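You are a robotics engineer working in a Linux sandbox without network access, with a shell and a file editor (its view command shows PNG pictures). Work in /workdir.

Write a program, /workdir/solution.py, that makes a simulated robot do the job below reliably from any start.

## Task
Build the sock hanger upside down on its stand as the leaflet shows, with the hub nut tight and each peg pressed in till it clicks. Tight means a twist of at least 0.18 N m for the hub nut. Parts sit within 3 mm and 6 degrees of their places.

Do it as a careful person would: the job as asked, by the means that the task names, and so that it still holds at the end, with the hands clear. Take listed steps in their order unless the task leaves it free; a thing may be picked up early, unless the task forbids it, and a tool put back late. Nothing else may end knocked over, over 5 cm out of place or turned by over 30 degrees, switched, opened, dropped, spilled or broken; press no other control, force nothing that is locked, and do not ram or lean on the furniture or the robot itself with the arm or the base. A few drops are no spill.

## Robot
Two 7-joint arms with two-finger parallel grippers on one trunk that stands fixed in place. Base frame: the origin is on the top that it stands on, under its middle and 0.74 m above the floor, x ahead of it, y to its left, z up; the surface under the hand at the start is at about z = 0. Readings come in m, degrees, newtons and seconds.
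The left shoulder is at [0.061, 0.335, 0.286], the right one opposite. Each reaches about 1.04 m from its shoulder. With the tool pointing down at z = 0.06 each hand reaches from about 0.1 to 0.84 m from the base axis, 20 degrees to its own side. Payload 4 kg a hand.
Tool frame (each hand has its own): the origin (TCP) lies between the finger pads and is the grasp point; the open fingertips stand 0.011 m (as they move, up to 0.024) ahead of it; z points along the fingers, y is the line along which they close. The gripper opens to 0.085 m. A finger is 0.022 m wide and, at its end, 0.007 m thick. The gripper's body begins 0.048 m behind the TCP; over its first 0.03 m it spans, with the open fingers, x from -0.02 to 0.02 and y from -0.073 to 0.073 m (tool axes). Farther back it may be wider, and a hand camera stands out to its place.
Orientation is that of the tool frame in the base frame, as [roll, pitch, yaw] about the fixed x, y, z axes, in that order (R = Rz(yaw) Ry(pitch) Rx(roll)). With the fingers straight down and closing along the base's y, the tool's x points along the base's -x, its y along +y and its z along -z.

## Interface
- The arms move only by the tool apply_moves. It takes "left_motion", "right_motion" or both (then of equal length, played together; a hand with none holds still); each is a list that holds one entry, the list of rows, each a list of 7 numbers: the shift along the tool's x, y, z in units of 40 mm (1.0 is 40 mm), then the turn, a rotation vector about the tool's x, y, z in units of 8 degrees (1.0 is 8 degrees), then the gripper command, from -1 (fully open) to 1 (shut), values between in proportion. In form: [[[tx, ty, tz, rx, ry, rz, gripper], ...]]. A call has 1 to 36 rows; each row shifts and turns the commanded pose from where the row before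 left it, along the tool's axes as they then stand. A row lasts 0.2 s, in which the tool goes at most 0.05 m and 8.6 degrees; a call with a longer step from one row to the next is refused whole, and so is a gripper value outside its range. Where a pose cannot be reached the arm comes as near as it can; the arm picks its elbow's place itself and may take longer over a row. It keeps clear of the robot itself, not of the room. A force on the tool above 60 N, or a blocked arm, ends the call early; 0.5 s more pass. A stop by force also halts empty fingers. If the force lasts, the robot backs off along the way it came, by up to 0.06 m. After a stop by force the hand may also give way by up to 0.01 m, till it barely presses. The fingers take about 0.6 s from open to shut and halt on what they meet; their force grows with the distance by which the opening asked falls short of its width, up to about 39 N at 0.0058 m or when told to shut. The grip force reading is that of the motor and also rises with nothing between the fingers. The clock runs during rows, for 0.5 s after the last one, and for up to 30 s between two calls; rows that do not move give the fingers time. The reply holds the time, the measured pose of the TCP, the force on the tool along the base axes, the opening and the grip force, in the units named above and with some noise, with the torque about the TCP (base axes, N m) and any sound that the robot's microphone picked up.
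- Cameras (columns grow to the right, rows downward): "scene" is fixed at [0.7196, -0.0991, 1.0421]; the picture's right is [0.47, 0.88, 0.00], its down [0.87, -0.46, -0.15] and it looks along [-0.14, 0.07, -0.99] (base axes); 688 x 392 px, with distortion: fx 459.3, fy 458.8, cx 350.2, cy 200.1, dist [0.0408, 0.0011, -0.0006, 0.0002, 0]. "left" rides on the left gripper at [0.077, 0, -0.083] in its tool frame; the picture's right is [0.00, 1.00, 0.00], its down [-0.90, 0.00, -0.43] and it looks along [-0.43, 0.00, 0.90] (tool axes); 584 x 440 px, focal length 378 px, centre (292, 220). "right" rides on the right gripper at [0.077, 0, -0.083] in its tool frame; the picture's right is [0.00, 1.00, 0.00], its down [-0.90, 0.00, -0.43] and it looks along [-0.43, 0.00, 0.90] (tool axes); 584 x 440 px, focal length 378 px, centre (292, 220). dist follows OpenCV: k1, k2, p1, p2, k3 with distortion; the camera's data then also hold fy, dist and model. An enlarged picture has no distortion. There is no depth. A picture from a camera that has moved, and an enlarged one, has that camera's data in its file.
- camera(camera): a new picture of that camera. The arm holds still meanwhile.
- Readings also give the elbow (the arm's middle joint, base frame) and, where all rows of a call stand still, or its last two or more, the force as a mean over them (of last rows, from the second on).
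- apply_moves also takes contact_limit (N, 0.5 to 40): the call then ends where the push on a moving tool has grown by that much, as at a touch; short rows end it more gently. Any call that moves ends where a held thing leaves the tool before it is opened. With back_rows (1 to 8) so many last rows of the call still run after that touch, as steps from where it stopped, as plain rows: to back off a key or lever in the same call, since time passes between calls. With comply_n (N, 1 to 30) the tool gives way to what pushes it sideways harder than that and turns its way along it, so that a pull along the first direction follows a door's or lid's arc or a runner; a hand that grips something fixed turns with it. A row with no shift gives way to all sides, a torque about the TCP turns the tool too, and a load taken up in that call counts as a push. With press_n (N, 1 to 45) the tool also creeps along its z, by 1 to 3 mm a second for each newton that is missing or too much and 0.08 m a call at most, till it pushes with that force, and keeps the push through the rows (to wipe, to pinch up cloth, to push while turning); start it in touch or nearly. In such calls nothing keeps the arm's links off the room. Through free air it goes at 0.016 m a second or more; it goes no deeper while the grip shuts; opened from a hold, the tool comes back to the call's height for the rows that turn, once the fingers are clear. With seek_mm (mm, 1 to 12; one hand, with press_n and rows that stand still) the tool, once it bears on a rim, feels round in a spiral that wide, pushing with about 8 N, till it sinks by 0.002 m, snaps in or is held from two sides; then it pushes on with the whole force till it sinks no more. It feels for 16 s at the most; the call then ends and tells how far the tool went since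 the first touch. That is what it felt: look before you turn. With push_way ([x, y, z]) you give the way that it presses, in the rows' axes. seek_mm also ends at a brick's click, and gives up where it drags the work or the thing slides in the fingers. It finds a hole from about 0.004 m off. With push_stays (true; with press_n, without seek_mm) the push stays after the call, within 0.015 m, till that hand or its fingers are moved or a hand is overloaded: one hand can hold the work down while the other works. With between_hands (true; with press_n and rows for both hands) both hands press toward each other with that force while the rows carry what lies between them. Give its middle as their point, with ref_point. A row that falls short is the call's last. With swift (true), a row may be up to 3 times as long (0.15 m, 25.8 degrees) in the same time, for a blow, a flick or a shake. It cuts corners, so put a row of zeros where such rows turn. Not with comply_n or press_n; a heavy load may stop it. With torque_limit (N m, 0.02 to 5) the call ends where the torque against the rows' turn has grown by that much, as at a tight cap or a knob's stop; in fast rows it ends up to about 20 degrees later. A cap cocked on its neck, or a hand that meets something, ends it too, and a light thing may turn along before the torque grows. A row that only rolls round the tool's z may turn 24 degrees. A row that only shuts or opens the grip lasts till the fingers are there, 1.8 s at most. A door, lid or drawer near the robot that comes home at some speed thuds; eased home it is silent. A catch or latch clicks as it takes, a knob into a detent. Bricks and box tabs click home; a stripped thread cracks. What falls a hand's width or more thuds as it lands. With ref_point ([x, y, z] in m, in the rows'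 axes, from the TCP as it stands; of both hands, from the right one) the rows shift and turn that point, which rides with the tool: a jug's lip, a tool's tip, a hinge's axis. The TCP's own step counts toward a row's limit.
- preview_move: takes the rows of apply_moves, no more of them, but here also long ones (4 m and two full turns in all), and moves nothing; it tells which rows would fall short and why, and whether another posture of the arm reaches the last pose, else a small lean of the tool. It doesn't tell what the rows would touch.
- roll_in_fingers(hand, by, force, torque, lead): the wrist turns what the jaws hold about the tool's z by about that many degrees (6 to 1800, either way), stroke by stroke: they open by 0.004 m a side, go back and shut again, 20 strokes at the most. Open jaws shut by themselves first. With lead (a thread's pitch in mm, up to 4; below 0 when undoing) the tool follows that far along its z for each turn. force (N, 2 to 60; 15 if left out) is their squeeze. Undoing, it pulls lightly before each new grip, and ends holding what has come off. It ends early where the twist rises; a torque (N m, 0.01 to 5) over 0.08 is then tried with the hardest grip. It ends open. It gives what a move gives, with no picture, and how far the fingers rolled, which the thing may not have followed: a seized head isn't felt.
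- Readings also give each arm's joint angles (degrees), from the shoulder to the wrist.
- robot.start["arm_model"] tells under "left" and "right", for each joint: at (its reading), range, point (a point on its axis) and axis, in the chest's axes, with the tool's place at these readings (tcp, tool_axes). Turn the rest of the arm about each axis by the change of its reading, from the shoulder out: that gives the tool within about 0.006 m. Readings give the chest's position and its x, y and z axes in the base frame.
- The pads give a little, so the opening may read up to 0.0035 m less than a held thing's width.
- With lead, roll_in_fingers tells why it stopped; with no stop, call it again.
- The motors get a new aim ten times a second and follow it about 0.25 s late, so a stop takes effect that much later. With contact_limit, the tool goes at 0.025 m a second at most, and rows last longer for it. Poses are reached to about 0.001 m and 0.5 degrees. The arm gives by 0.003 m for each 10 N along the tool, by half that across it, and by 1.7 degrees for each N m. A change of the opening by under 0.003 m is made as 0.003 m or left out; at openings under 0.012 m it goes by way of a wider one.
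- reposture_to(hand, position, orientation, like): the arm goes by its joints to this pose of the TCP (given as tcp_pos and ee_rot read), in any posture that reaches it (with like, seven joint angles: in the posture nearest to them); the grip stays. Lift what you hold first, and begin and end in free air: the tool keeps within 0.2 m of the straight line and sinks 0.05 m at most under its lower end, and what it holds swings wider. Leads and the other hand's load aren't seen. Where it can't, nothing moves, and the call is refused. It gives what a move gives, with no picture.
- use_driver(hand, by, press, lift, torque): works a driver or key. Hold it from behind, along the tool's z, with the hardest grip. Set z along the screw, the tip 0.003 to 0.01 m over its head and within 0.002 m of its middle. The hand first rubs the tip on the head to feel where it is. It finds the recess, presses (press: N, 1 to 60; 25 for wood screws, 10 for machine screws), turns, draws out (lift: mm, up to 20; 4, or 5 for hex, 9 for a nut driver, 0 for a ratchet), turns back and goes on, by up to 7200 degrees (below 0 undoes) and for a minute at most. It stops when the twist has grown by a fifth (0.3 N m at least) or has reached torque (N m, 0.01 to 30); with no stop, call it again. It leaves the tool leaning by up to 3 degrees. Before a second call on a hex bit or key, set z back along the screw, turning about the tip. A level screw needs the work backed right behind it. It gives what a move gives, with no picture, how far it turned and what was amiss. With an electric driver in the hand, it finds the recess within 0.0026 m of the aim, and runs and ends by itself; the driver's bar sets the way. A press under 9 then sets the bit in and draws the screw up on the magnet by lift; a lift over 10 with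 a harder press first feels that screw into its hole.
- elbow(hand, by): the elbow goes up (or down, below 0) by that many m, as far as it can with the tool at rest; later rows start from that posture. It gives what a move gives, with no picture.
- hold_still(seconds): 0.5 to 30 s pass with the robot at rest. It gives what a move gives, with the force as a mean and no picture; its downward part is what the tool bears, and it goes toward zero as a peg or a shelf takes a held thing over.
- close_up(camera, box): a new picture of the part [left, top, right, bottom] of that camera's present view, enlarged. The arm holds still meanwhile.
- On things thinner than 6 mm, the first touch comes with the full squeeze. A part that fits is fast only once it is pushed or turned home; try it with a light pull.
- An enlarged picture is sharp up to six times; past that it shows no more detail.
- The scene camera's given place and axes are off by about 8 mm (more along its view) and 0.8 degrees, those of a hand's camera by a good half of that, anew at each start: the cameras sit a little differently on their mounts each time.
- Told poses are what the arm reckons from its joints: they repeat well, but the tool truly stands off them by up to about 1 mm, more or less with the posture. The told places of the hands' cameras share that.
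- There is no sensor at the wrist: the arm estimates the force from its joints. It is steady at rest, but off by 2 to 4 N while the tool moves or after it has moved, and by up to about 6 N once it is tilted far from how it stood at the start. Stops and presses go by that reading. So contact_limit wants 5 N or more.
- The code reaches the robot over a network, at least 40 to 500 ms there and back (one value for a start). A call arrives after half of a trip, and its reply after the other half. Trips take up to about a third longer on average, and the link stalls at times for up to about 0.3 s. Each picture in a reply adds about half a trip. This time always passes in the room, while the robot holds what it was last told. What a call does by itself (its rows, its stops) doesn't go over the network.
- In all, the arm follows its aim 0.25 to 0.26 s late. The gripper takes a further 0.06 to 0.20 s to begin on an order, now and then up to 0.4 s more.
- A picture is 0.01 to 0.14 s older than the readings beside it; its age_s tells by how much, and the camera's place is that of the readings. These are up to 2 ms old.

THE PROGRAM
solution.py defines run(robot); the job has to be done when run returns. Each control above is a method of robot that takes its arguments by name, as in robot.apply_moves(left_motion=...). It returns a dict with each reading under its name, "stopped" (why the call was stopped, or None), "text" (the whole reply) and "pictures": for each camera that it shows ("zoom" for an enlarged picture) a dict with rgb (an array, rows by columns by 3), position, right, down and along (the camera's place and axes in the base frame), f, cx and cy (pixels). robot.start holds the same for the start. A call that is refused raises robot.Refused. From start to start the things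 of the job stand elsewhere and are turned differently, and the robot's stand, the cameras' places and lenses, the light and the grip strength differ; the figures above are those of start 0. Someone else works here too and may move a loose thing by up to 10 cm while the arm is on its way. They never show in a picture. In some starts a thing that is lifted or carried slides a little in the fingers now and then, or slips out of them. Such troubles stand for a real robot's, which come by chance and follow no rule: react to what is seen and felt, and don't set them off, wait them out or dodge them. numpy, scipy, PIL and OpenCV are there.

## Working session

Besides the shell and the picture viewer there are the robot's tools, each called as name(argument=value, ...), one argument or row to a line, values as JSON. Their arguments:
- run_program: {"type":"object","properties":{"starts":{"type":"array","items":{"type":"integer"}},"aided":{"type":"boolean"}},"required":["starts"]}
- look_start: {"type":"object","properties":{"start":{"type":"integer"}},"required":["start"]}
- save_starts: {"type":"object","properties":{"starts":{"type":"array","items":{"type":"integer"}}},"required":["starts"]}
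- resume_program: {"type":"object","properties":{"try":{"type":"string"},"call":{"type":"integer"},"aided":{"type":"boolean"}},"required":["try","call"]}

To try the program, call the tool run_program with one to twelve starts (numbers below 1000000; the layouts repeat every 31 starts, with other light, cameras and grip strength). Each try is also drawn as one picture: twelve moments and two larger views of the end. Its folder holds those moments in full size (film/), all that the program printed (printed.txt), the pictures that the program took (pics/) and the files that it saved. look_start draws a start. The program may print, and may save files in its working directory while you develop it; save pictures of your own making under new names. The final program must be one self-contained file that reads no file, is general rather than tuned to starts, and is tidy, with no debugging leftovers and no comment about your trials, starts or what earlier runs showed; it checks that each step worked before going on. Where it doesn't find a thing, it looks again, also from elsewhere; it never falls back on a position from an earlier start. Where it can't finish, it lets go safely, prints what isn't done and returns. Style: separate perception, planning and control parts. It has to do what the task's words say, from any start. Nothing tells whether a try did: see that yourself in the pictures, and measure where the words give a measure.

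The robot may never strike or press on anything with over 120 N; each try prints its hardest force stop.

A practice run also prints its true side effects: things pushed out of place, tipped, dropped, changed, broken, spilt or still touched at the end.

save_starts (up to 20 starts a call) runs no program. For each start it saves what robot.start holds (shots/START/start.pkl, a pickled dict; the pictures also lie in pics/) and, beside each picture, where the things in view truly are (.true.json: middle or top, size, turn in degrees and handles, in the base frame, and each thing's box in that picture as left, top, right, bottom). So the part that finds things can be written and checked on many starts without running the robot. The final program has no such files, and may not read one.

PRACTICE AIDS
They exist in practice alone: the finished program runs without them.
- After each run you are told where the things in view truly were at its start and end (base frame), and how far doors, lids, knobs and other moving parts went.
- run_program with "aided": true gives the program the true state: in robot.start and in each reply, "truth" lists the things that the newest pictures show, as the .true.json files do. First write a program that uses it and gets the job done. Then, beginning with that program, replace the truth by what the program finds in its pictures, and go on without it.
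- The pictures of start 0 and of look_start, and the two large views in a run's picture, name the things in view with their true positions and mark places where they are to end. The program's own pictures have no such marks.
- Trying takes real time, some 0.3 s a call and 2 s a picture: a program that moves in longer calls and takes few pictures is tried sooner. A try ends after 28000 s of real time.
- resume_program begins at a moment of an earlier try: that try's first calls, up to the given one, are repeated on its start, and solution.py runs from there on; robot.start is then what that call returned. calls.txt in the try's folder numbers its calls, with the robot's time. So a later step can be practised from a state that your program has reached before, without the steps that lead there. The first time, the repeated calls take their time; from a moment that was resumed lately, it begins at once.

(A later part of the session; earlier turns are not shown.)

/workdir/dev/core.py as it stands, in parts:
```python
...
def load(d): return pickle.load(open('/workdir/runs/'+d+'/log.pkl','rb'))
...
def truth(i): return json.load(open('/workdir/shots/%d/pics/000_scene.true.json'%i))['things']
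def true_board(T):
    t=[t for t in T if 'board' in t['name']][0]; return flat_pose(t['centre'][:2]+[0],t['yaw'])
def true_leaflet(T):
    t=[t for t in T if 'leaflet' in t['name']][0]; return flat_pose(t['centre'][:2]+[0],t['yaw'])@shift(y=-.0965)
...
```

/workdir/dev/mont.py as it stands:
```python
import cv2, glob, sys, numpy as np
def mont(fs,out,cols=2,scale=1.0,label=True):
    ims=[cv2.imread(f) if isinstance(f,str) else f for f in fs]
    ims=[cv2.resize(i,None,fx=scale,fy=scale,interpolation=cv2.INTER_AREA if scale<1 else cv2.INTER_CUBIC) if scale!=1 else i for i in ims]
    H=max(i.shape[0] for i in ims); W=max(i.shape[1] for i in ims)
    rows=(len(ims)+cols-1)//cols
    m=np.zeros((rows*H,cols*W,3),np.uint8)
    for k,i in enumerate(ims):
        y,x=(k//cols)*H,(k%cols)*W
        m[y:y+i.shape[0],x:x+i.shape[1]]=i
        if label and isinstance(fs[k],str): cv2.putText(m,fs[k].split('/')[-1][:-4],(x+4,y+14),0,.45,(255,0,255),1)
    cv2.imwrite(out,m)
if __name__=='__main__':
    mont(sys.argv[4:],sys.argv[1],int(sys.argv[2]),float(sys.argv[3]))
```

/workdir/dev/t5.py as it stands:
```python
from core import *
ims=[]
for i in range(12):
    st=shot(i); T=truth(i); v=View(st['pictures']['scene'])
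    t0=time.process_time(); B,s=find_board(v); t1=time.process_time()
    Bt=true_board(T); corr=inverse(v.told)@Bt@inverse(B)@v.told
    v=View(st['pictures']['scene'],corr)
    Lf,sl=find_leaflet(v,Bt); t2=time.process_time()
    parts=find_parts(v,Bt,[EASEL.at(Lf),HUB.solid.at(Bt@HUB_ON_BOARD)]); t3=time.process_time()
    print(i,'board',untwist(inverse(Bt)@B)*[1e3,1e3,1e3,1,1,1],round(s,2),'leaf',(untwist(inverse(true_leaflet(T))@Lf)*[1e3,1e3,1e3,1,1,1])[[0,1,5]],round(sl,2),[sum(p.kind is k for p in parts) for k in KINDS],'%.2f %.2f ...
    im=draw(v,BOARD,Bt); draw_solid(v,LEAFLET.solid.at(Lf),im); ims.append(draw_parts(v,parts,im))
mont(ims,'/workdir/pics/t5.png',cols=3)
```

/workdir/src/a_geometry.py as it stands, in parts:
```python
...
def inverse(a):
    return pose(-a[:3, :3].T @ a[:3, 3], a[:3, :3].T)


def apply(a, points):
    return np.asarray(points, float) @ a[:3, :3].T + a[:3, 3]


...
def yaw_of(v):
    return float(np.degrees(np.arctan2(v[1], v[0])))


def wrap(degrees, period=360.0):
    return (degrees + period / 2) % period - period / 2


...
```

```bash
cd /workdir; cat solution.py | tail -150; python3 -c "
import pickle
s=pickle.load(open('shots/0/start.pkl','rb'))
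print(s.keys()); print(s['arm_model']); print(s['text'][:1500])
print({k:(v.keys()) for k,v in s['pictures'].items()})
"; cat shots/0/pics/000_scene.true.json | head -60
```

```text
            q[:6]=np.clip(q[:6],s.lim[:6,0]+.03,s.lim[:6,1]-.03)
        return q,np.linalg.norm(e)
REST=np.radians([0,30,-20,80,0,70,0])
LOG=[]
def repost(h,p,R):
    if not hasattr(h,'kin'): h.kin=Kin(h.robot.start,h.name)
    q,e=h.kin.ik(np.array(p,float),R,REST,REST)
    t0=h.r['t']
    try:
        r=h.upd(h.robot.reposture_to(hand=h.name,position=[float(v) for v in p],orientation=[float(v) for v in Rot.from_matrix(R).as_euler('xyz',degrees=True)],like=[float(v) for v in np.degrees(q)]))
    except h.robot.Refused as ex:
        print('REFUSED',h.name,p,np.degrees(q).round(),e,ex); return None
    print(h.name,'repost t',r['t'],'err',((h.p-p)*1000).round(1),'%.2f'%np.degrees(Rot.from_matrix(h.R.T@R).magnitude()),np.degrees(q).round(),h.q,r['stopped'])
    return r
def log(tag,h,pic,**k):
    LOG.append(dict(tag=tag,hand=h.name if h else None,p=h.p.copy() if h else None,R=h.R.copy() if h else None,gap=h.gap if h else None,pic=pic,**k))
    return pic
def dump():
    pickle.dump(LOG,open('log.pkl','wb'))
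def path(h,p,R,step=.048,turn=8.4):
    """poses from the present one to (p,R), rolling the way that the last joint allows"""
    if not hasattr(h,'kin'): h.kin=Kin(h.robot.start,h.name)
    p=np.asarray(p,float); z0,z1=h.R[:,2],R[:,2]
    ax=np.cross(z0,z1); sw=ax*np.arctan2(np.linalg.norm(ax),z0@z1)/max(np.linalg.norm(ax),1e-9)
    D=(Rot.from_rotvec(sw).as_matrix()@h.R).T@R; tw=np.arctan2(D[1,0],D[0,0])
    def at(u,tw): return h.p+(p-h.p)*u,Rot.from_rotvec(sw*u).as_matrix()@h.R@Rot.from_rotvec([0,0,tw*u]).as_matrix()
    q=np.radians(h.q); q7=q[6]
    for u in np.linspace(0,1,7)[1:]:
        qn,e=h.kin.ik(*at(u,tw),q,n=8); q7+=(qn[6]-q[6]+np.pi)%(2*np.pi)-np.pi; q=qn
    if abs(q7)>np.pi: tw-=2*np.pi*np.sign(q7)*(1 if h.name=='left' else -1)
    n=int(max(1,np.ceil(np.linalg.norm(p-h.p)/step),np.ceil(np.degrees(np.hypot(np.linalg.norm(sw),tw))/turn)))
    return [at((i+1)/n,tw) for i in range(n)],np.degrees(q7)
def torows(h,poses):
    p,R=h.p,h.R; out=[]
    for p1,R1 in poses:
        out.append([*map(float,R.T@(p1-p)/.04),*map(float,np.degrees(Rot.from_matrix(R.T@R1).as_rotvec())/8),float(h.grip)]); p,R=p1,R1
    return out
def fly(h,p,R,swift=False):
    t0=h.r['t']
    poses,q7=path(h,p,R,turn=20 if swift else 8.4); rows=torows(h,poses); n=len(rows)
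    while rows:
        r=h.raw(rows[:36],**({'swift':True} if swift else {})); rows=rows[36:]
        if r['stopped']: print('STOP',r['stopped']); break
    print(h.name,'fly n',n,'dt %.1f'%(r['t']-t0),'t',r['t'],'err',((h.p-p)*1000).round(1),'%.2f'%np.degrees(Rot.from_matrix(h.R.T@R).magnitude()),'q7',round(q7),h.q)
    return r
HUB=Shape([lathe((36,-4.5),(36,0),sides=48)]+fourfold(box(10.7,23.8,10.7,23.8,0,9.2))+fourfold(lathe((3,0),(3,10),(2,11),x=21,sides=16))+[lathe((4,0),(4,18.5),(3,19.5),sides=16)]+fourfold(box(36.3,130,-6,6,-.01,0)))
ARM=Shape([box(-60.5,60.5,-10,10,-6,6)],[(x,0,6,3.55,1) for x in (-50.7,-3.6,46.4)])
PEG=Shape([np.array([(sx*t,sy*6.05,z) for t,z in ((3.1,-33.5),(5.75,-22.9),(8,21.4)) for sx in(-1,1) for sy in(-1,1)])*MM,lathe((8.25,21.4),(8.25,24.4)),lathe((2.9,24.4),(2.9,32.7),(2.1,33.5),sides=16)])
NUT=Shape([lathe((29,0),(29,2.2),sides=48),lathe((14,2.2),(14,19),(12,21),sides=32)])
def T_of(h): return pose(h.p,h.R)
def fit1(v,S,W,sp=(.003,)*3+(.03,)*3,reaches=(4,3,2,1.5,1,.7,.5,.5)):
    y,s=fit_edges([(v,S)],lambda y:[inverse(v.pose)@W@twist(y)],sp,np.array(reaches)*MM,spacing=1*MM); return W@twist(y),s,y
def say(r):
    print('   |',' ; '.join(l for l in r['text'].split('\n') if not l.startswith(('left_','right_','chest','left j','right j'))),'| stopped',r['stopped'],[ (k,r[k]) for k in r if k.split('_')[0] not in('left','right','t','text','stopped','pictures','truth') and not k.startswith(('chest','left','right'))])
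def goT(h,T,**k): return h.go(T[:3,3],T[:3,:3],**k)
def flyT(h,T,**k): return fly(h,T[:3,3],T[:3,:3],**k)
def dn(p,yaw): return pose(p,down(yaw))
class H2(Hand):
    def __init__(s,robot,name):
        Hand.__init__(s,robot,name); s.aim=T_of(s); s.grip=float(np.clip(1-2*s.gap/.085,-1,1))
    def mv(s,T,step=.048,turn=8.4,still=0,quiet=False,**k):
        pm,Rm=s.p,s.R; s.p,s.R=s.aim[:3,3],s.aim[:3,:3]
        poses,q7=path(s,T[:3,3],T[:3,:3],step,turn); rows=torows(s,poses)+[[0]*6+[float(s.grip)]]*still
        s.aim=T.copy()
        while rows:
            r=s.raw(rows[:36],**k); rows=rows[36:]
            if r['stopped']: print('STOP',r['stopped']); s.aim=T_of(s); break
        if not quiet: print(s.name,'t',r['t'],'to',T[:3,3],'err',((s.p-T[:3,3])*1000).round(1),'%.2f'%angle(T_of(s),T),'f',s.f,'tq',r[s.name+'_wrist_torque'],'gap',s.gap)
        return r
def txt(r):
    print('   |',' ; '.join(l for l in r['text'].split('\n') if not l.startswith(('left_','right_','chest','left j','right j'))),'| stopped',r['stopped'],[k for k in r if not k.startswith(('chest','left','right')) and k not in('t','text','stopped','pictures','truth')])
def tru(robot,names=('hub','arm','nut')):
    r=robot.camera(camera='scene')
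    for t in r['truth']:
        if any(n in t['name'] for n in names): print('     ',t['name'],t['centre'],t['yaw'],t['tilt'])
START3= {'arm_model': {'left': {'at': [17.39, 9.84, -22.97, 88.32, 3.85, 82.65, 139.48], 'range': [[-175.0, 175.0], [-126.0, 126.0], [-175.0, 175.0], [2.0, 145.0], [-175.0, 175.0], [-117.0, 117.0], [-175.0, 175.0]], 'point': [[0.06, 0.33, -0.1283], [0.0616, 0.3351, 0.0], [0.0978, 0.3305, 0.2073], [0.128, 0.3149, 0.415], [0.281, 0.1756, 0.3887], [0.3607, 0.1072, 0.3751], [0.3605, 0.107, 0.2076]], 'axis': [[0.0, 0.0, -1.0], [0.2989, 0.9543, 0.0], [0.1631, -0.0511, 0.9853], [0.6421, 0.7637, -0.0667], [0.7535, -0.6448, -0.1284], [0.6502, 0.7598, -0.0002], [-0.0004, 0.0001, -1.0]], 'slides': [False, False, False, False, False, False, False], 'tcp': [0.3605, 0.1071, 0.0656], 'tool_axes': [[-1.0, 0.0006, 0.0004], [0.0006, 1.0, 0.0001], [-0.0004, 0.0001, -1.0]]}, 'right': {'at': [-27.04, 29.66, -64.72, 80.03, 26.75, 86.54, 143.87], 'range': [[-175.0, 175.0], [-126.0, 126.0], [-175.0, 175.0], [2.0, 145.0], [-175.0, 175.0], [-117.0, 117.0], [-175.0, 175.0]], 'point': [[0.06, -0.33, -0.1283], [0.0576, -0.3348, 0.0], [0.1474, -0.3878, 0.1829], [0.2369, -0.4304, 0.3685], [0.4018, -0.3031, 0.3594], [0.4872, -0.2407, 0.3533], [0.4876, -0.2405, 0.1858]], 'axis': [[0.0, 0.0, 1.0], [0.4546, 0.8907, 0.0], [-0.4408, 0.2249, -0.869], [-0.5058, 0.7375, 0.4475], [-0.8067, -0.5882, 0.0576], [-0.5892, 0.808, -0.0021], [-0.0034, 0.0, 1.0]], 'slides': [False, False, False, False, False, False, False], 'tcp': [0.4881, -0.2405, 0.0438], 'tool_axes': [[-1.0, 0.0005, -0.0034], [0.0005, 1.0, 0.0], [0.0034, 0.0, -1.0]]}}, 'chest axes': [[1.0, -0.0002, 0.0], [0.0002, 1.0, 0.0], [0.0, 0.0, 1.0]], 'chest position': [-0.0001, 0.0002, 0.2858]}
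CAL={'left':twist(np.array([2.1592,-2.8217,6.8617,-0.4221,0.7866,0.1935])*MM),'right':twist(np.array([-1.5981,4.849,-1.2646,2.9905,0.3973,11.9959])*MM)}
HH={'left':pose([.505,-.01,.076])@turn('z',135)@twist(np.array([1.2421,-0.0141,0.2104,-0.1818,-0.2563,0.4494])*MM),'right':pose([.505,-.01,.076])@turn('z',135)@twist(np.array([-0.5899,-1.4853,0.546,-0.2087,0.4944,4.0302])*MM)}
def run(robot):
    A=H2(robot,'left'); B=H2(robot,'right'); H=HH['right']
    for h in (A,B): h.kin=Kin(START3,h.name)
    try:
        B.mv(pose(B.p+[0,0,.03],B.R))
        B.grip=1-2*.03/.085
        B.mv(dn([.5,-.25,.21],yaw_of(B.R[:,0])))
        tru(robot)
        B.mv(dn([.5,-.25,.045],yaw_of(B.R[:,0])),still=2)
        for z in (.040,.038,.036,.034,.032): B.mv(dn([.5,-.25,z],yaw_of(B.R[:,0])),still=2)
        B.mv(dn([.5,-.25,.2],yaw_of(B.R[:,0])))
        # clamp test
        k=1
        arm=H@turn('z',90*k)@shift(.095,0,.006)
        G=dn(arm[:3,3]+[0,0,.021],yaw_of(arm[:3,0])+180)
        B.grip=1-2*.04/.085
        B.mv(shift(z=.07)@G); log('over',B,B.pic()); B.mv(G,still=2); B.jaw(0)
        for a in (2,4,6):
            B.mv(H@turn('z',a)@inverse(H)@G,still=3); tru(robot)
        B.jaw(.04); B.mv(shift(z=.1)@B.aim); tru(robot); log('over',B,B.pic())
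        # peg
        B.grip=1-2*.03/.085
        B.mv(frame([.5,-.2,.28],[0,1,-1],[0,-1,-1]))
        c=np.array([.607,.293,.019]); yaw=145; u=-heading(yaw)
        A.grip=1-2*.026/.085
        A.mv(dn(c+u*.007+[0,0,.14],yaw+180),still=1)
        v=View(log('pegtop',A,A.zoom(c,.09)),CAL['left']); P,s,y=fit1(v,PEG,frame(c,u+UP*.05,UP)); print('peg',s,y*1000)
        G=dn(apply(P,[0,0,.007])+[0,0,.0195],yaw_of(P[:3,2])); A.mv(shift(z=.02)@G); A.mv(G,contact_limit=6,still=2); A.jaw(0); E=inverse(T_of(A))@P
        A.mv(shift(z=.17)@G)
        A.mv(frame([.5,.05,.25],[0,-1,-1],[0,1,-1]),still=1)
        v=View(log('pegA',A,A.zoom(apply(T_of(A)@E,[0,0,.01]),.06)),CAL['left']); P,s,y=fit1(v,PEG,T_of(A)@E); print('pegA',s,y*1000)
        hold=shift(z=-.0335)
        B.mv(P@hold@shift(z=-.12)); log('far',B,B.pic()); log('far',A,A.pic())
        log('scene',None,robot.close_up(camera='scene',box=[250,60,450,200])['pictures']['zoom'])
        B.mv(P@hold@shift(z=-.035))
        B.mv(P@hold,still=1)
        B.jaw(0); print(B.r['left_ft_force'])
        A.jaw(.03); F=inverse(hold)
        A.mv(A.aim@shift(z=-.08))
        v=View(log('pegB1',B,B.zoom(apply(T_of(B)@F,[0,0,0]),.07)),CAL['right']); P,s,y=fit1(v,PEG,T_of(B)@F); print('pegB1',s,y*1000); F=inverse(T_of(B))@P
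        A.mv(frame([.5,.35,.25],[0,-1,-.3],[0,0,1]))
        k=2
        arm=H@turn('z',90*k)@shift(.0717,0,.006)
        seat=arm@shift(-.0036,0,.006+.0244)@turn('x',180)
        if (seat@inverse(F))[:3,0]@B.R[:,0]<0: seat=seat@turn('z',180)
        rel=inverse(arm)@seat
        B.mv(shift(z=.035)@seat@inverse(F),still=1); log('side',A,A.pic())
        v=View(log('pegover',B,B.zoom(seat[:3,3]+[0,0,.005],.11)),CAL['right']); P,s,y=fit1(v,PEG,T_of(B)@F); print('pegover',s,y*1000); F=inverse(T_of(B))@P
        arm,s,y=fit1(v,ARM,arm,(.003,.003,.001,.003,.003,.08),(8,6,4,3,2,1.5,1,.7,.5,.5)); print('arm',s,y*1000); seat=arm@rel
        G=seat@inverse(F)
        B.mv(shift(z=.012)@G,still=1)
        log('pegnear',A,A.zoom(seat[:3,3]-[0,0,.015],.08))
        txt(B.mv(shift(z=-.002)@G,contact_limit=6,still=2)); print('height',(T_of(B)@F)[2,3]-seat[2,3])
        log('pegtouch',A,A.zoom(seat[:3,3]-[0,0,.015],.08))
        for n in (8,14,20,26,32):
            r=B.raw([[0]*6+[B.grip]]*6,press_n=n); txt(r); print('press',n,'height',(T_of(B)@F)[2,3]-seat[2,3],B.f,B.gap)
            if 'click' in r['text']: print(r['text']); break
        log('pegin',A,A.zoom(seat[:3,3]-[0,0,.015],.08))
        B.aim=T_of(B); B.mv(B.aim,still=2)
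        for dz in (.002,.004): txt(B.mv(shift(z=.002)@B.aim,still=2)); print('pull height',(T_of(B)@F)[2,3]-seat[2,3])
        B.jaw(.03); B.mv(shift(z=.07)@B.aim)
        log('pegdone',B,B.zoom(seat[:3,3],.1)); tru(robot,('hub','arm','peg'))
        # thread margin
        B.grip=1-2*.04/.085
        G=dn(H[:3,3]+[0,0,.012+.0285],yaw_of(B.R[:,0])+45)
        B.mv(shift(z=.1)@G); B.mv(G,still=3); B.jaw(0); B.mv(G,still=3)
        for tq in (.3,.45,.6,.8):
            r=B.mv(B.aim@turn('z',30),turn=2,torque_limit=tq); txt(r); print('turned',angle(G,T_of(B)))
            B.mv(B.aim,still=3); tru(robot,('hub',))
            if 'crack' in r['text']: break
        B.jaw(.04); B.mv(shift(z=.1)@B.aim)
    finally: dump()
dict_keys(['stopped', 'text', 't', 'left_tcp_pos', 'left_ee_rot', 'left_ft_force', 'left_wrist_torque', 'left_finger_gap', 'left_finger_force', 'left_joint angles', 'left_elbow', 'right_tcp_pos', 'right_ee_rot', 'right_ft_force', 'right_wrist_torque', 'right_finger_gap', 'right_finger_force', 'right_joint angles', 'right_elbow', 'chest position', 'chest axes', 'pictures', 'arm_model'])
{'left': {'at': [12.2, 22.52, -27.45, 81.19, 10.37, 78.78, 140.16], 'range': [[-175.0, 175.0], [-126.0, 126.0], [-175.0, 175.0], [2.0, 145.0], [-175.0, 175.0], [-117.0, 117.0], [-175.0, 175.0]], 'point': [[0.06, 0.33, -0.1283], [0.0611, 0.3353, 0.0], [0.1412, 0.3245, 0.1944], [0.2161, 0.3025, 0.3898], [0.3692, 0.1665, 0.3505], [0.4489, 0.0997, 0.3299], [0.4488, 0.0996, 0.1624]], 'axis': [[0.0, 0.0, -1.0], [0.2113, 0.9774, 0.0], [0.3743, -0.0809, 0.9238], [0.6037, 0.7774, -0.1765], [0.7529, -0.6288, -0.1943], [0.641, 0.7676, 0.0], [0.0003, -0.0002, -1.0]], 'slides': [False, False, False, False, False, False, False], 'tcp': [0.4488, 0.0995, 0.0204], 'tool_axes': [[-1.0, 0.0004, -0.0003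], [0.0004, 1.0, -0.0002], [0.0003, -0.0002, -1.0]]}, 'right': {'at': [121.34, -30.06, 74.2, 97.08, 28.79, 91.58, 131.53], 'range': [[-175.0, 175.0], [-126.0, 126.0], [-175.0, 175.0], [2.0, 145.0], [-175.0, 175.0], [-117.0, 117.0], [-175.0, 175.0]], 'point': [[0.06, -0.33, -0.1283], [0.0646, -0.3272, 0.0], [0.1248, -0.4139, 0.1821], [0.1754, -0.5003, 0.3673], [0.3091, -0.3405, 0.3763], [0.3791, -0.261, 0.3794], [0.379, -0.2607, 0.2119]], 'axis': [[0.0, 0.0, 1.0], [-0.8541, -0.5201, 0.0], [-0.2605, 0.4278, -0.8655], [-0.6657, 0.5697, 0.482], [-0.6618, -0.7492, -0.0286], [-0.7495, 0.662, 0.0006], [-0.0002, -0.0012, 1.0]], 'slides': [False, False, False, False, False, False, False], 'tcp': [0.379, -0.2605, 0.0699], 'tool_axes': [[-1.0, -0.0013, -0.0002], [-0.0013, 1.0, 0.0012], [0.0002, 0.0012, -1.0]]}}
t: 0.0
left_tcp_pos: [0.4489, 0.0993, 0.3061]
left_ee_rot: [180.0, 0.0, 180.0]
left_ft_force: [0.0, 0.0, 0.0]
left_wrist_torque: [0.0, 0.0, 0.0]
left_finger_gap: 0.085
left_finger_force: 0.0
left_joint angles: [12.2, 22.5, -27.4, 81.2, 10.4, 78.8, 140.2]
left_elbow: [0.216, 0.3018, 0.6757]
right_tcp_pos: [0.379, -0.2607, 0.3558]
right_ee_rot: [179.9, 0.0, -179.9]
right_ft_force: [0.0, 0.0, 0.0]
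right_wrist_torque: [0.0, 0.0, 0.0]
right_finger_gap: 0.085
right_finger_force: 0.0
right_joint angles: [121.3, -30.1, 74.2, 97.1, 28.8, 91.6, 131.5]
right_elbow: [0.1751, -0.5, 0.6529]
chest position: [-0.0002, 0.0, 0.2858]
chest axes: [[1.0, -0.0002, 0.0], [0.0002, 1.0, 0.0], [0.0, 0.0, 1.0]]
{'scene': dict_keys(['position', 'right', 'down', 'along', 'f', 'cx', 'cy', 'fy', 'dist', 'model', 'age_s', 'rgb']), 'right': dict_keys(['position', 'right', 'down', 'along', 'f', 'cx', 'cy', 'age_s', 'rgb']), 'left': dict_keys(['position', 'right', 'down', 'along', 'f', 'cx', 'cy', 'age_s', 'rgb'])}
{"time_s": 0.0, "things": [{"name": "hanger arm", "centre": [0.545, -0.253, 0.018], "size": [0.121, 0.02, 0.012], "yaw": 148.0, "tilt": 0, "foot_top_z": [0.012, 0.024], "box": [248, 209, 264, 264]}, {"name": "hanger arm", "centre": [0.696, -0.295, 0.006], "size": [0.121, 0.02, 0.012], "yaw": 90.0, "tilt": 180, "foot_top_z": [0.0, 0.012], "box": [243, 288, 296, 323]}, {"name": "hanger arm", "centre": [0.518, -0.334, 0.018], "size": [0.121, 0.02, 0.012], "yaw": 3.0, "tilt": 0, "foot_top_z": [0.012, 0.024], "box": [201, 217, 235, 269]}, {"name": "hanger arm", "centre": [0.393, -0.223, 0.018], "size": [0.121, 0.02, 0.012], "yaw": 177.0, "tilt": 0, "foot_top_z": [0.012, 0.024], "box": [224, 147, 254, 198]}, {"name": "swivel peg", "centre": [0.36, 0.069, 0.019], "size": [0.017, 0.017, 0.067], "yaw": -81.0, "tilt": 93, "foot_top_z": [0.009, 0.03], "box": [332, 95, 355, 115]}, {"name": "swivel peg", "centre": [0.66, -0.051, 0.019], "size": [0.017, 0.017, 0.067], "yaw": 19.0, "tilt": 93, "foot_top_z": [0.009, 0.03], "box": [348, 229, 371, 252]}, {"name": "swivel peg", "centre": [0.645, 0.133, 0.019], "size": [0.017, 0.017, 0.067], "yaw": -51.0, "tilt": 93, "foot_top_z": [0.009, 0.03], "box": [419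, 183, 434, 211]}, {"name": "swivel peg", "centre": [0.432, -0.066, 0.019], "size": [0.017, 0.017, 0.067], "yaw": 123.0, "tilt": 93, "foot_top_z": [0.009, 0.03], "box": [299, 142, 314, 168]}, {"name": "swivel peg", "centre": [0.529, -0.036, 0.019], "size": [0.017, 0.017, 0.067], "yaw": 40.0, "tilt": 93, "foot_top_z": [0.009, 0.03], "box": [324, 179, 353, 194]}, {"name": "swivel peg", "centre": [0.519, 0.234, 0.019], "size": [0.017, 0.017, 0.067], "yaw": 173.0, "tilt": 93, "foot_top_z": [0.009, 0.03], "box": [431, 116, 447, 143]}, {"name": "swivel peg", "centre": [0.555, 0.194, 0.019], "size": [0.017, 0.017, 0.067], "yaw": -135.0, "tilt": 93, "foot_top_z": [0.009, 0.03], "box": [417, 144, 446, 157]}, {"name": "swivel peg", "centre": [0.371, 0.168, 0.019], "size": [0.017, 0.017, 0.067], "yaw": 178.0, "tilt": 93, "foot_top_z": [0.009, 0.03], "box": [375, 76, 392, 102]}, {"name": "hub nut", "centre": [0.658, -0.16, 0.023], "size": [0.058, 0.058, 0.021], "yaw": -112.0, "tilt": 0, "foot_top_z": [0.012, 0.033], "box": [303, 249, 328, 275]}, {"name": "hanger hub", "centre": [0.505, -0.11, 0.055], "size": [0.072, 0.072, 0.081], "yaw": 135.0, "tilt": 0, "foot_top_z": [0.014, 0.095], "box": [285, 172, 318, 204]}, {"name": "hanger work board", "centre": [0.505, -0.11, 0.038], "size": [0.7, 0.33, 0.076], "yaw": 90.0, "tilt": 0, "foot_top_z": [0.0, 0.076], "box": [136, 75, 472, 331]}, {"name": "sock hanger leaflet", "centre": [0.176, -0.018, 0.133], "size": [0.42, 0.193, 0.265], "yaw": 91.0, "tilt": 0, "foot_top_z": [0.0, 0.265], "box": [139, -2, 362, 131]}]}
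```

View /workdir/start0/pics/000_scene.png

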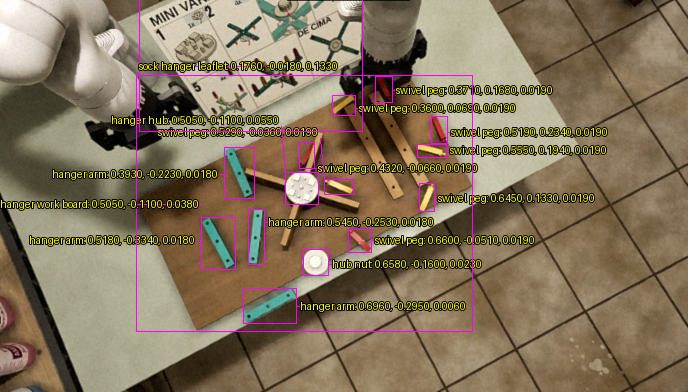

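```bash
cd /workdir/dev; python3 t5.py; cat > t7.py <<'E'
from core import *
for i in range(12):
    T=truth(i); B=true_board(T); L=inverse(B)@true_leaflet(T)
    print(i,'board',B[:2,3],round(yaw_of(B[:3,0])),'leaf',L[:2,3],round(yaw_of(L[:3,0])), 'world', true_leaflet(T)[:2,3])
    print('   ',' '.join('%s(%d,%d,%d|%d,%d)'%(t['name'].split()[-1][0],*(apply(inverse(B),t['centre'])*1000),wrap(t['yaw']-yaw_of(B[:3,0])),t['tilt']) for t in T if t['name'].split()[-1] in('arm','peg','nut')))
E
python3 t7.py
```

```text
0 board [  2.795  -7.715 -16.763  -0.174  -0.304  -0.217] 0.92 leaf [-49.221   7.478  -2.596] 0.49 [4, 46, 4, 4] 0.24 0.27 0.37
1 board [ -3.341  11.801 -20.331   0.326  -0.209   0.436] 0.88 leaf [25.554 -5.257 -0.624] 0.51 [4, 45, 4, 4] 0.24 0.30 0.35
2 board [14.687  3.971 11.616  0.164 -0.361 -0.085] 0.84 leaf [ 0.726 -6.519 -0.433] 0.56 [4, 31, 4, 4] 0.23 0.29 0.36
3 board [-5.389  2.084  4.602  0.422  0.018 -0.013] 0.87 leaf [ 1.239  1.55  -0.001] 0.93 [4, 50, 4, 4] 0.27 0.26 0.40
4 board [  0.934 -25.198  -0.359  -0.529  -0.147  -0.214] 0.93 leaf [ 3.604 17.295 -3.15 ] 0.58 [4, 86, 4, 4] 0.26 0.28 0.41
5 board [-10.355  15.314  -8.314   0.488   0.282   0.487] 0.84 leaf [-32.22    2.758  -0.212] 0.6 [4, 49, 4, 4] 0.26 0.25 0.40
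6 board [ -6.286 -13.737   4.793  -0.213   0.403  -0.039] 0.89 leaf [ 0.876 -5.493  0.543] 0.6 [3, 53, 4, 4] 0.24 0.28 0.31
7 board [13.784 12.807 -9.092  0.379 -0.195  0.702] 0.88 leaf [ 4.604 -8.905  2.561] 0.56 [4, 33, 4, 4] 0.22 0.24 0.37
8 board [ 7.161 -5.95  -8.612 -0.001 -0.039 -0.785] 0.98 leaf [-122.525   45.114  -12.06 ] 0.47 [4, 52, 4, 4] 0.22 0.19 0.36
9 board [-3.949 13.103 -4.951  0.32   0.157  1.178] 0.97 leaf [51.062  7.003 23.431] 0.36 [4, 68, 5, 4] 0.23 0.22 0.40
10 board [ 4.704  8.763 -6.211  0.228 -0.303  0.64 ] 0.92 leaf [-0.113  1.879  0.039] 0.87 [4, 44, 4, 5] 0.24 0.20 0.37
11 board [-21.154   0.42   18.89    0.454   0.572   0.378] 0.93 leaf [-172.343   67.665  -20.967] 0.29 [4, 22, 4, 4] 0.23 0.23 0.36
0 board [ 0.505 -0.11 ] 90 leaf [0.094 0.233] 1 world [ 0.272 -0.016]
    a(-142,-40,18|58,0) a(-184,-190,6|0,180) a(-223,-13,18|-87,0) a(-113,111,18|87,0) p(179,145,19|-171,93) p(59,-155,19|-71,93) p(243,-140,19|-141,93) p(44,73,19|33,93) p(74,-24,19|-50,93) p(344,-14,19|83,93) p(304,-50,19|135,93) p(278,134,19|88,93) n(-50,-153,23|158,0)
1 board [ 0.505 -0.01 ] 90 leaf [-0.033  0.203] -2 world [ 0.302 -0.043]
    a(-270,-107,18|-135,0) a(-184,-36,18|96,0) a(-305,18,18|-5,0) a(-182,156,18|-169,0) p(313,-149,19|104,93) p(223,-20,19|-88,93) p(-56,-120,19|159,93) p(78,-34,19|-71,93) p(126,69,19|-113,93) p(319,78,19|154,93) p(149,-36,19|-101,93) p(282,200,7|-146,93) n(160,-176,19|-84,19)
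2 board [ 0.506 -0.003] 135 leaf [-0.099  0.211] -7 world [ 0.427 -0.223]
    a(-211,-50,18|-23,0) a(-114,-18,18|-84,0) a(-142,-151,18|-148,0) a(-202,48,18|28,0) p(181,154,19|-178,93) p(311,-123,19|86,93) p(79,32,19|-167,93) p(146,54,19|74,93) p(85,-109,19|-147,93) p(287,-6,19|47,93) p(144,-47,19|-138,93) p(287,210,7|-63,93) n(2,-147,23|11,0)
3 board [ 0.505 -0.01 ] 90 leaf [0.078 0.215] 3 world [0.29  0.068]
    a(-161,-103,18|178,0) a(-134,-160,18|16,0) a(-176,16,18|128,0) a(-184,129,18|25,0) p(303,-101,19|55,93) p(309,-51,19|-122,93) p(149,-58,19|92,93) p(168,153,19|0,93) p(244,-133,19|12,93) p(286,22,19|94,93) p(94,-103,19|35,93) p(314,132,19|144,93) n(-271,-117,23|86,0)
4 board [ 0.505 -0.01 ] 90 leaf [0.002 0.232] 3 world [ 0.273 -0.008]
    a(-155,-46,18|6,0) a(-244,-140,18|-2,0) a(-252,31,18|167,0) a(-133,147,18|172,0) p(77,-115,19|141,93) p(135,-5,19|114,93) p(295,-176,16|-91,72) p(152,113,19|102,93) p(284,-61,19|86,93) p(250,157,19|-26,93) p(-27,97,19|-165,93) p(316,85,19|-144,93) n(-113,-174,20|-56,20)
5 board [ 0.505 -0.01 ] 90 leaf [-0.011  0.217] 6 world [ 0.288 -0.021]
    a(-289,-110,18|145,0) a(-109,-141,18|-174,0) a(-288,75,18|-179,0) a(-127,14,18|-16,0) p(180,150,19|-5,93) p(277,-104,19|104,93) p(158,-146,19|-154,93) p(213,15,19|-79,93) p(123,-75,19|-130,93) p(264,190,7|44,93) p(-55,83,19|140,93) p(285,-9,19|76,93) n(123,97,23|97,0)
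6 board [ 0.505 -0.01 ] 90 leaf [-0.031  0.21 ] -2 world [ 0.295 -0.041]
    a(-264,-110,18|40,0) a(3,-89,18|-174,0) a(-120,-51,18|-84,0) a(-300,49,18|-39,0) p(156,30,19|-105,93) p(307,-59,19|-178,93) p(153,-52,19|-100,93) p(180,-193,8|-86,93) p(228,-122,19|-73,93) p(259,157,19|120,93) p(-60,131,19|173,93) p(301,95,19|-5,93) n(-92,-171,21|118,23)
7 board [ 0.505 -0.01 ] 90 leaf [-0.     0.199] 0 world [ 0.306 -0.01 ]
    a(-104,-13,18|72,0) a(-206,-57,18|-23,0) a(-209,44,18|0,0) a(-200,-153,18|147,0) p(231,-154,19|-118,93) p(329,-130,19|65,93) p(3,94,19|-42,93) p(91,-44,19|107,93) p(-79,172,18|80,84) p(311,112,19|-46,93) p(328,-75,19|-36,93) p(300,18,19|8,93) n(-81,-176,19|33,19)
8 board [ 0.505 -0.01 ] 90 leaf [0.025 0.219] 3 world [0.286 0.015]
    a(-198,-110,18|-45,0) a(-302,4,18|83,0) a(-130,36,18|5,0) a(-199,112,18|-169,0) p(173,-180,15|-95,108) p(159,193,8|95,93) p(284,-195,6|-129,90) p(221,-43,19|-88,93) p(86,-174,16|-91,70) p(290,-5,19|93,93) p(144,-28,19|-123,93) p(335,17,19|-158,93) n(-33,-158,23|0,0)
9 board [ 0.505 -0.01 ] 90 leaf [0.043 0.223] -4 world [0.282 0.033]
    a(-107,-112,18|11,0) a(-239,103,18|160,0) a(-136,-3,18|-164,0) a(-103,122,18|77,0) p(151,-105,19|123,93) p(307,-141,19|44,93) p(283,-63,19|69,93) p(-83,-58,19|-140,93) p(236,150,19|172,93) p(325,16,19|-1,93) p(280,-19,19|-111,93) p(318,99,19|155,93) n(68,-137,23|13,0)
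10 board [ 0.505 -0.01 ] 90 leaf [-0.016  0.203] 5 world [ 0.302 -0.026]
    a(-303,-52,18|-145,0) a(-267,-150,18|-25,0) a(-177,41,18|-173,0) a(-209,109,18|0,0) p(184,-130,19|-12,93) p(127,12,19|-11,93) p(215,-60,19|-92,93) p(272,-107,19|87,93) p(-25,85,19|-172,93) p(317,-1,19|-140,93) p(46,-188,8|-112,93) p(322,42,19|22,93) n(-131,-57,23|80,0)
11 board [ 0.505 -0.01 ] 90 leaf [0.004 0.191] 0 world [ 0.315 -0.006]
    a(-154,-79,18|153,0) a(-307,-83,18|171,0) a(-128,5,18|-156,0) a(-274,130,18|122,0) p(48,78,19|-129,93) p(294,-122,19|-103,93) p(136,30,19|142,93) p(331,-125,19|-38,93) p(159,98,19|-81,93) p(297,59,19|45,93) p(84,51,19|-134,93) p(322,28,19|-105,93) n(112,-127,23|56,0)
```

```bash
cd /workdir/runs; ls 007_start3 009_start3; grep -v '^left t\|^right t' 007_start3/printed.txt | cut -c1-260 | tail -70
```

```text
007_start3:
calls.txt
film
film.png
log.pkl
pics
printed.txt
solution.py

009_start3:
calls.txt
film
film.png
log.pkl
pics
printed.txt
solution.py
   | t: 10.4 | stopped None [('truth', [{'name': 'hanger arm', 'centre': [0.609, -0.171, 0.018], 'size': [0.121, 0.02, 0.012], 'yaw': -92.0, 'tilt': 0, 'foot_top_z': [0.012, 0.024]}, {'name': 'hanger arm', 'centre': [0.665, -0.145, 0.018], 'size': [0.121, 0.02
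roll 11 8.5 dt 3.0 [-15.3, 14.0, -25.0, 93.2, 6.3, 74.3, 75.5] [0.45 0.3  0.3 ] [180.0, 0.2, -86.4]
   | t: 13.4 | stopped None [('truth', [{'name': 'hanger arm', 'centre': [0.609, -0.171, 0.018], 'size': [0.121, 0.02, 0.012], 'yaw': -92.0, 'tilt': 0, 'foot_top_z': [0.012, 0.024]}, {'name': 'hanger arm', 'centre': [0.665, -0.145, 0.018], 'size': [0.121, 0.02
roll -11 8.5 dt 3.0999999999999996 [-27.7, 16.6, -41.6, 92.9, 11.1, 74.8, 164.3] [0.4499 0.3005 0.2999] [-179.8, 0.0, -180.0]
   | t: 16.5 | stopped None [('truth', [{'name': 'hanger arm', 'centre': [0.609, -0.171, 0.018], 'size': [0.121, 0.02, 0.012], 'yaw': -92.0, 'tilt': 0, 'foot_top_z': [0.012, 0.024]}, {'name': 'hanger arm', 'centre': [0.665, -0.145, 0.018], 'size': [0.121, 0.02
[-0.0961 -0.0004 -0.0006]
[-0.0957 -0.0003 -0.0004]
[-0.0957 -0.0003 -0.0004]
left fly n 4 dt 1.6 t 21.8 err [0.4 0.6 0.9] 0.45 q7 156 [-40.6, 8.9, -33.0, 99.7, 4.8, 73.2, 156.7]
right fly n 11 dt 25.1 t 25.1 err [-0.2  0.3 -0.1] 0.17 q7 55 [1.1, 48.1, -29.7, 72.8, 23.9, 65.2, 55.4]
arm 0.9814814925193787 [-0.7858  1.3145  0.8133  0.044   3.0704  2.0715]
right jaw 0 0.02 29.3 [ 0.  -1.2  0.5]
   | t: 28.4 | stopped None [('truth', [{'name': 'hanger arm', 'centre': [0.609, -0.171, 0.018], 'size': [0.121, 0.02, 0.012], 'yaw': -92.0, 'tilt': 0, 'foot_top_z': [0.012, 0.024]}, {'name': 'hanger arm', 'centre': [0.665, -0.145, 0.018], 'size': [0.121, 0.02
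held 0.7861283421516418 [ 0.0092  0.5071 -0.94    0.5874 -8.8223  0.8594]
right fly n 16 dt 4.5 t 34.5 err [1.  0.5 0.7] 0.16 q7 -87 [45.6, 40.4, 4.0, 80.5, -2.6, 59.0, -86.0]
held 0.7380471229553223 [ 0.9302 -0.7018  0.6407  0.6893 -6.206  -4.8522]
hub 0.5255770683288574 [ 0.4585 -0.5038  0.3457  0.0133  0.2384  0.9678]
STOP stopped in row 1 (right hand): the force on the tool changed by as much as was asked; the commanded pose now lies on the row's line, as far along as the tool got
   | t: 37.9 ; stopped in row 1 (right hand): the force on the tool changed by as much as was asked; the commanded pose now lies on the row's line, as far along as the tool got | stopped stopped in row 1 (right hand): the force on the tool changed by as much a
right jaw 0.04 0.04 0.2 [-0.2  0.2 -0.3]
   | t: 39.7 | stopped None [('truth', [{'name': 'hanger arm', 'centre': [0.455, 0.041, 0.082], 'size': [0.121, 0.02, 0.012], 'yaw': 135.0, 'tilt': 0, 'foot_top_z': [0.076, 0.088]}, {'name': 'hanger arm', 'centre': [0.665, -0.145, 0.018], 'size': [0.121, 0.02,
right fly n 6 dt 2.0 t 43.0 err [-0.6 -0.3 -1.6] 0.58 q7 -86 [21.4, 53.2, 11.6, 55.7, -10.0, 72.4, -85.4]
arm 0.9920634627342224 [ 0.621  -1.4677  1.0866  0.8173  3.4768  7.9082]
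right jaw 0 0.02 30.0 [ 0.6 -0.9 -0.4]
   | t: 46.5 | stopped None [('truth', [{'name': 'hanger arm', 'centre': [0.455, 0.041, 0.082], 'size': [0.121, 0.02, 0.012], 'yaw': 135.0, 'tilt': 0, 'foot_top_z': [0.076, 0.088]}, {'name': 'hanger arm', 'centre': [0.667, -0.144, 0.018], 'size': [0.121, 0.02,
held 0.8096720576286316 [  0.6018  -2.6624  -1.073    3.5598 -20.1734   3.8934]
right fly n 15 dt 4.3 t 52.3 err [ 0.5  0.  -0.8] 0.28 q7 1 [20.6, 34.6, -19.8, 95.3, 13.5, 51.2, -0.6]
held 0.7740228772163391 [-0.8616  0.8459  0.1477  1.5594 -3.1318 -1.1059]
hub 0.4151684045791626 [-0.1434 -0.1493  0.0083 -0.2218  0.1739 -1.6134]
   | t: 55.3 | stopped None [('truth', [{'name': 'hanger arm', 'centre': [0.455, 0.041, 0.082], 'size': [0.121, 0.02, 0.012], 'yaw': 135.0, 'tilt': 0, 'foot_top_z': [0.076, 0.088]}, {'name': 'hanger arm', 'centre': [0.455, -0.06, 0.082], 'size': [0.121, 0.02, 
right jaw 0.04 0.04 0.1 [ 1.1 -0.3  1.1]
   | t: 57.7 | stopped None [('truth', [{'name': 'hanger arm', 'centre': [0.455, 0.041, 0.082], 'size': [0.121, 0.02, 0.012], 'yaw': 135.0, 'tilt': 0, 'foot_top_z': [0.076, 0.088]}, {'name': 'hanger arm', 'centre': [0.455, -0.061, 0.082], 'size': [0.121, 0.02,
right fly n 3 dt 2.2 t 61.1 err [ 0.9  1.1 -1.4] 0.30 q7 9 [6.7, 32.5, -17.3, 99.9, 12.0, 49.2, 8.9]
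arm 0.9735449552536011 [-1.2826  0.8543  0.7242 -0.8995  6.428  10.0398]
right jaw 0 0.02 29.9 [-0.6 -0.2  1. ]
   | t: 65.4 | stopped None [('truth', [{'name': 'hanger arm', 'centre': [0.455, 0.041, 0.082], 'size': [0.121, 0.02, 0.012], 'yaw': 135.0, 'tilt': 0, 'foot_top_z': [0.076, 0.088]}, {'name': 'hanger arm', 'centre': [0.455, -0.061, 0.082], 'size': [0.121, 0.02,
held 0.8304747939109802 [-0.0481  0.0386 -0.8124 -0.4292 -9.0051  9.5043]
right fly n 12 dt 3.8 t 70.8 err [0.1 0.1 0.1] 0.32 q7 84 [9.1, 49.8, -39.1, 73.3, 31.3, 67.7, 84.7]
held 0.7468740344047546 [  0.67     0.7191   0.9336  -0.4913 -13.1681  -2.5965]
hub 0.37784940004348755 [-0.3449  0.3143  0.0813 -0.0168  0.0156  4.6447]
   | t: 74.1 | stopped None [('truth', [{'name': 'hanger arm', 'centre': [0.455, 0.041, 0.082], 'size': [0.121, 0.02, 0.012], 'yaw': 135.0, 'tilt': 0, 'foot_top_z': [0.076, 0.088]}, {'name': 'hanger arm', 'centre': [0.455, -0.061, 0.082], 'size': [0.121, 0.02,
right jaw 0.04 0.04 0.0 [ 0.3 -0.5  0.6]
   | t: 76.3 | stopped None [('truth', [{'name': 'hanger arm', 'centre': [0.455, 0.041, 0.082], 'size': [0.121, 0.02, 0.012], 'yaw': 135.0, 'tilt': 0, 'foot_top_z': [0.076, 0.088]}, {'name': 'hanger arm', 'centre': [0.455, -0.061, 0.082], 'size': [0.121, 0.02,
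right fly n 24 dt 5.6 t 83.3 err [ 1.  -0.8 -0.5] 0.41 q7 212 [31.4, 19.8, 11.0, 121.0, -6.0, 39.4, -81.5]
arm 0.9973545074462891 [ 0.1673 -2.4493  1.0047  0.6464  6.3273  3.058 ]
right jaw 0 0.02 30.1 [-0.2 -0.4  0.9]
   | t: 86.8 | stopped None [('truth', [{'name': 'hanger arm', 'centre': [0.455, 0.041, 0.082], 'size': [0.121, 0.02, 0.012], 'yaw': 135.0, 'tilt': 0, 'foot_top_z': [0.076, 0.088]}, {'name': 'hanger arm', 'centre': [0.455, -0.061, 0.082], 'size': [0.121, 0.02,
held 0.7499589323997498 [  0.4491   0.5988  -0.7001  -1.8904 -13.6637   8.2194]
right fly n 9 dt 3.3 t 92.3 err [-1.4  0.7 -0.4] 0.32 q7 -158 [48.2, 52.2, 26.6, 60.1, -21.9, 72.6, -159.0]
held 0.7897246479988098 [ 0.2328 -0.168  -0.6659 -0.1187 -9.2793 -6.1599]
hub 0.3599044978618622 [-0.7448 -0.4084  0.2398  0.0267  0.088   6.4371]
STOP stopped in row 1 (right hand): the force on the tool changed by as much as was asked; the commanded pose now lies on the row's line, as far along as the tool got
   | t: 95.8 ; stopped in row 1 (right hand): the force on the tool changed by as much as was asked; the commanded pose now lies on the row's line, as far along as the tool got | stopped stopped in row 1 (right hand): the force on the tool changed by as much a
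right jaw 0.04 0.04 0.0 [-0.1 -0.5  0.5]
   | t: 97.5 | stopped None [('truth', [{'name': 'hanger arm', 'centre': [0.455, 0.041, 0.082], 'size': [0.121, 0.02, 0.012], 'yaw': 135.0, 'tilt': 0, 'foot_top_z': [0.076, 0.088]}, {'name': 'hanger arm', 'centre': [0.455, -0.06, 0.082], 'size': [0.121, 0.02, 
right fly n 7 dt 3.1 t 101.9 err [-0.9  0.4  1.9] 0.67 q7 -165 [24.6, 46.3, 37.9, 75.4, -28.1, 68.0, -165.1]
nut 0.8221697807312012 [ 1.4956  0.0458  1.2965  1.0273 -3.2414 -1.2655]
right jaw 0 0.0281 29.8 [ 0.1 -0.2 -0.5]
   | t: 106.0 | stopped None [('truth', [{'name': 'hanger arm', 'centre': [0.455, 0.041, 0.082], 'size': [0.121, 0.02, 0.012], 'yaw': 135.0, 'tilt': 0, 'foot_top_z': [0.076, 0.088]}, {'name': 'hanger arm', 'centre': [0.455, -0.06, 0.082], 'size': [0.121, 0.02,
right fly n 43 dt 10.3 t 117.9 err [ 1.2  0.3 -2. ] 0.43 q7 -194 [10.8, 50.9, -49.5, 77.5, 39.3, 68.9, 116.3]
held 0.605056643486023 [ 0.0231 -0.6326 -0.8123  4.0084  4.8383 -2.3291]
STOP stopped in row 1 (right hand): the force on the tool changed by as much as was asked; the commanded pose now lies on the row's line, as far along as the tool got
   | t: 120.2 ; stopped in row 1 (right hand): the force on the tool changed by as much as was asked; the commanded pose now lies on the row's line, as far along as the tool got | stopped stopped in row 1 (right hand): the force on the tool changed by as much 
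nut z [-0.0004 -0.0003  0.0191]
   | t: 169.9 ; fingers rolled: 720.0 ; strokes: 5 | stopped None [('fingers rolled', 720.0), ('strokes', 5), ('truth', [{'name': 'hanger arm', 'centre': [0.456, 0.042, 0.082], 'size': [0.121, 0.02, 0.012], 'yaw': 134.0, 'tilt': 0, 'foot_top_z': [0.076, 0.088]
[34.5, 42.2, -1.4, 79.4, 0.6, 58.6, -35.9] [-0.3 -0.4 -0.5] 0.0413 [0.08, -0.05, 0.05] nut z [-0.0007 -0.0004  0.0184]
   | t: 229.5 ; fingers rolled: 720.0 ; strokes: 6 | stopped None [('fingers rolled', 720.0), ('strokes', 6), ('truth', [{'name': 'hanger arm', 'centre': [0.456, 0.042, 0.082], 'size': [0.121, 0.02, 0.012], 'yaw': 134.0, 'tilt': 0, 'foot_top_z': [0.076, 0.088]
[35.2, 42.6, -0.3, 78.8, -0.1, 59.2, -35.7] [ 1.2  0.6 -1.3] 0.0408 [0.0, 0.35, 0.07] nut z [ 0.0001 -0.0007  0.0177]
   | t: 271.4 ; fingers rolled: 405.0 ; strokes: 5 ; stopped: the twist at the wrist rose to the torque asked for | stopped the twist at the wrist rose to the torque asked for [('fingers rolled', 405.0), ('strokes', 5), ('truth', [{'name': 'hanger arm', 'centr
[35.8, 42.6, 1.1, 78.7, -1.6, 59.5, -40.0] [ 0.1 -0.2 -0.2] 0.0408 [0.06, 0.05, 0.16] nut z [-0.0003 -0.0008  0.0178]
```

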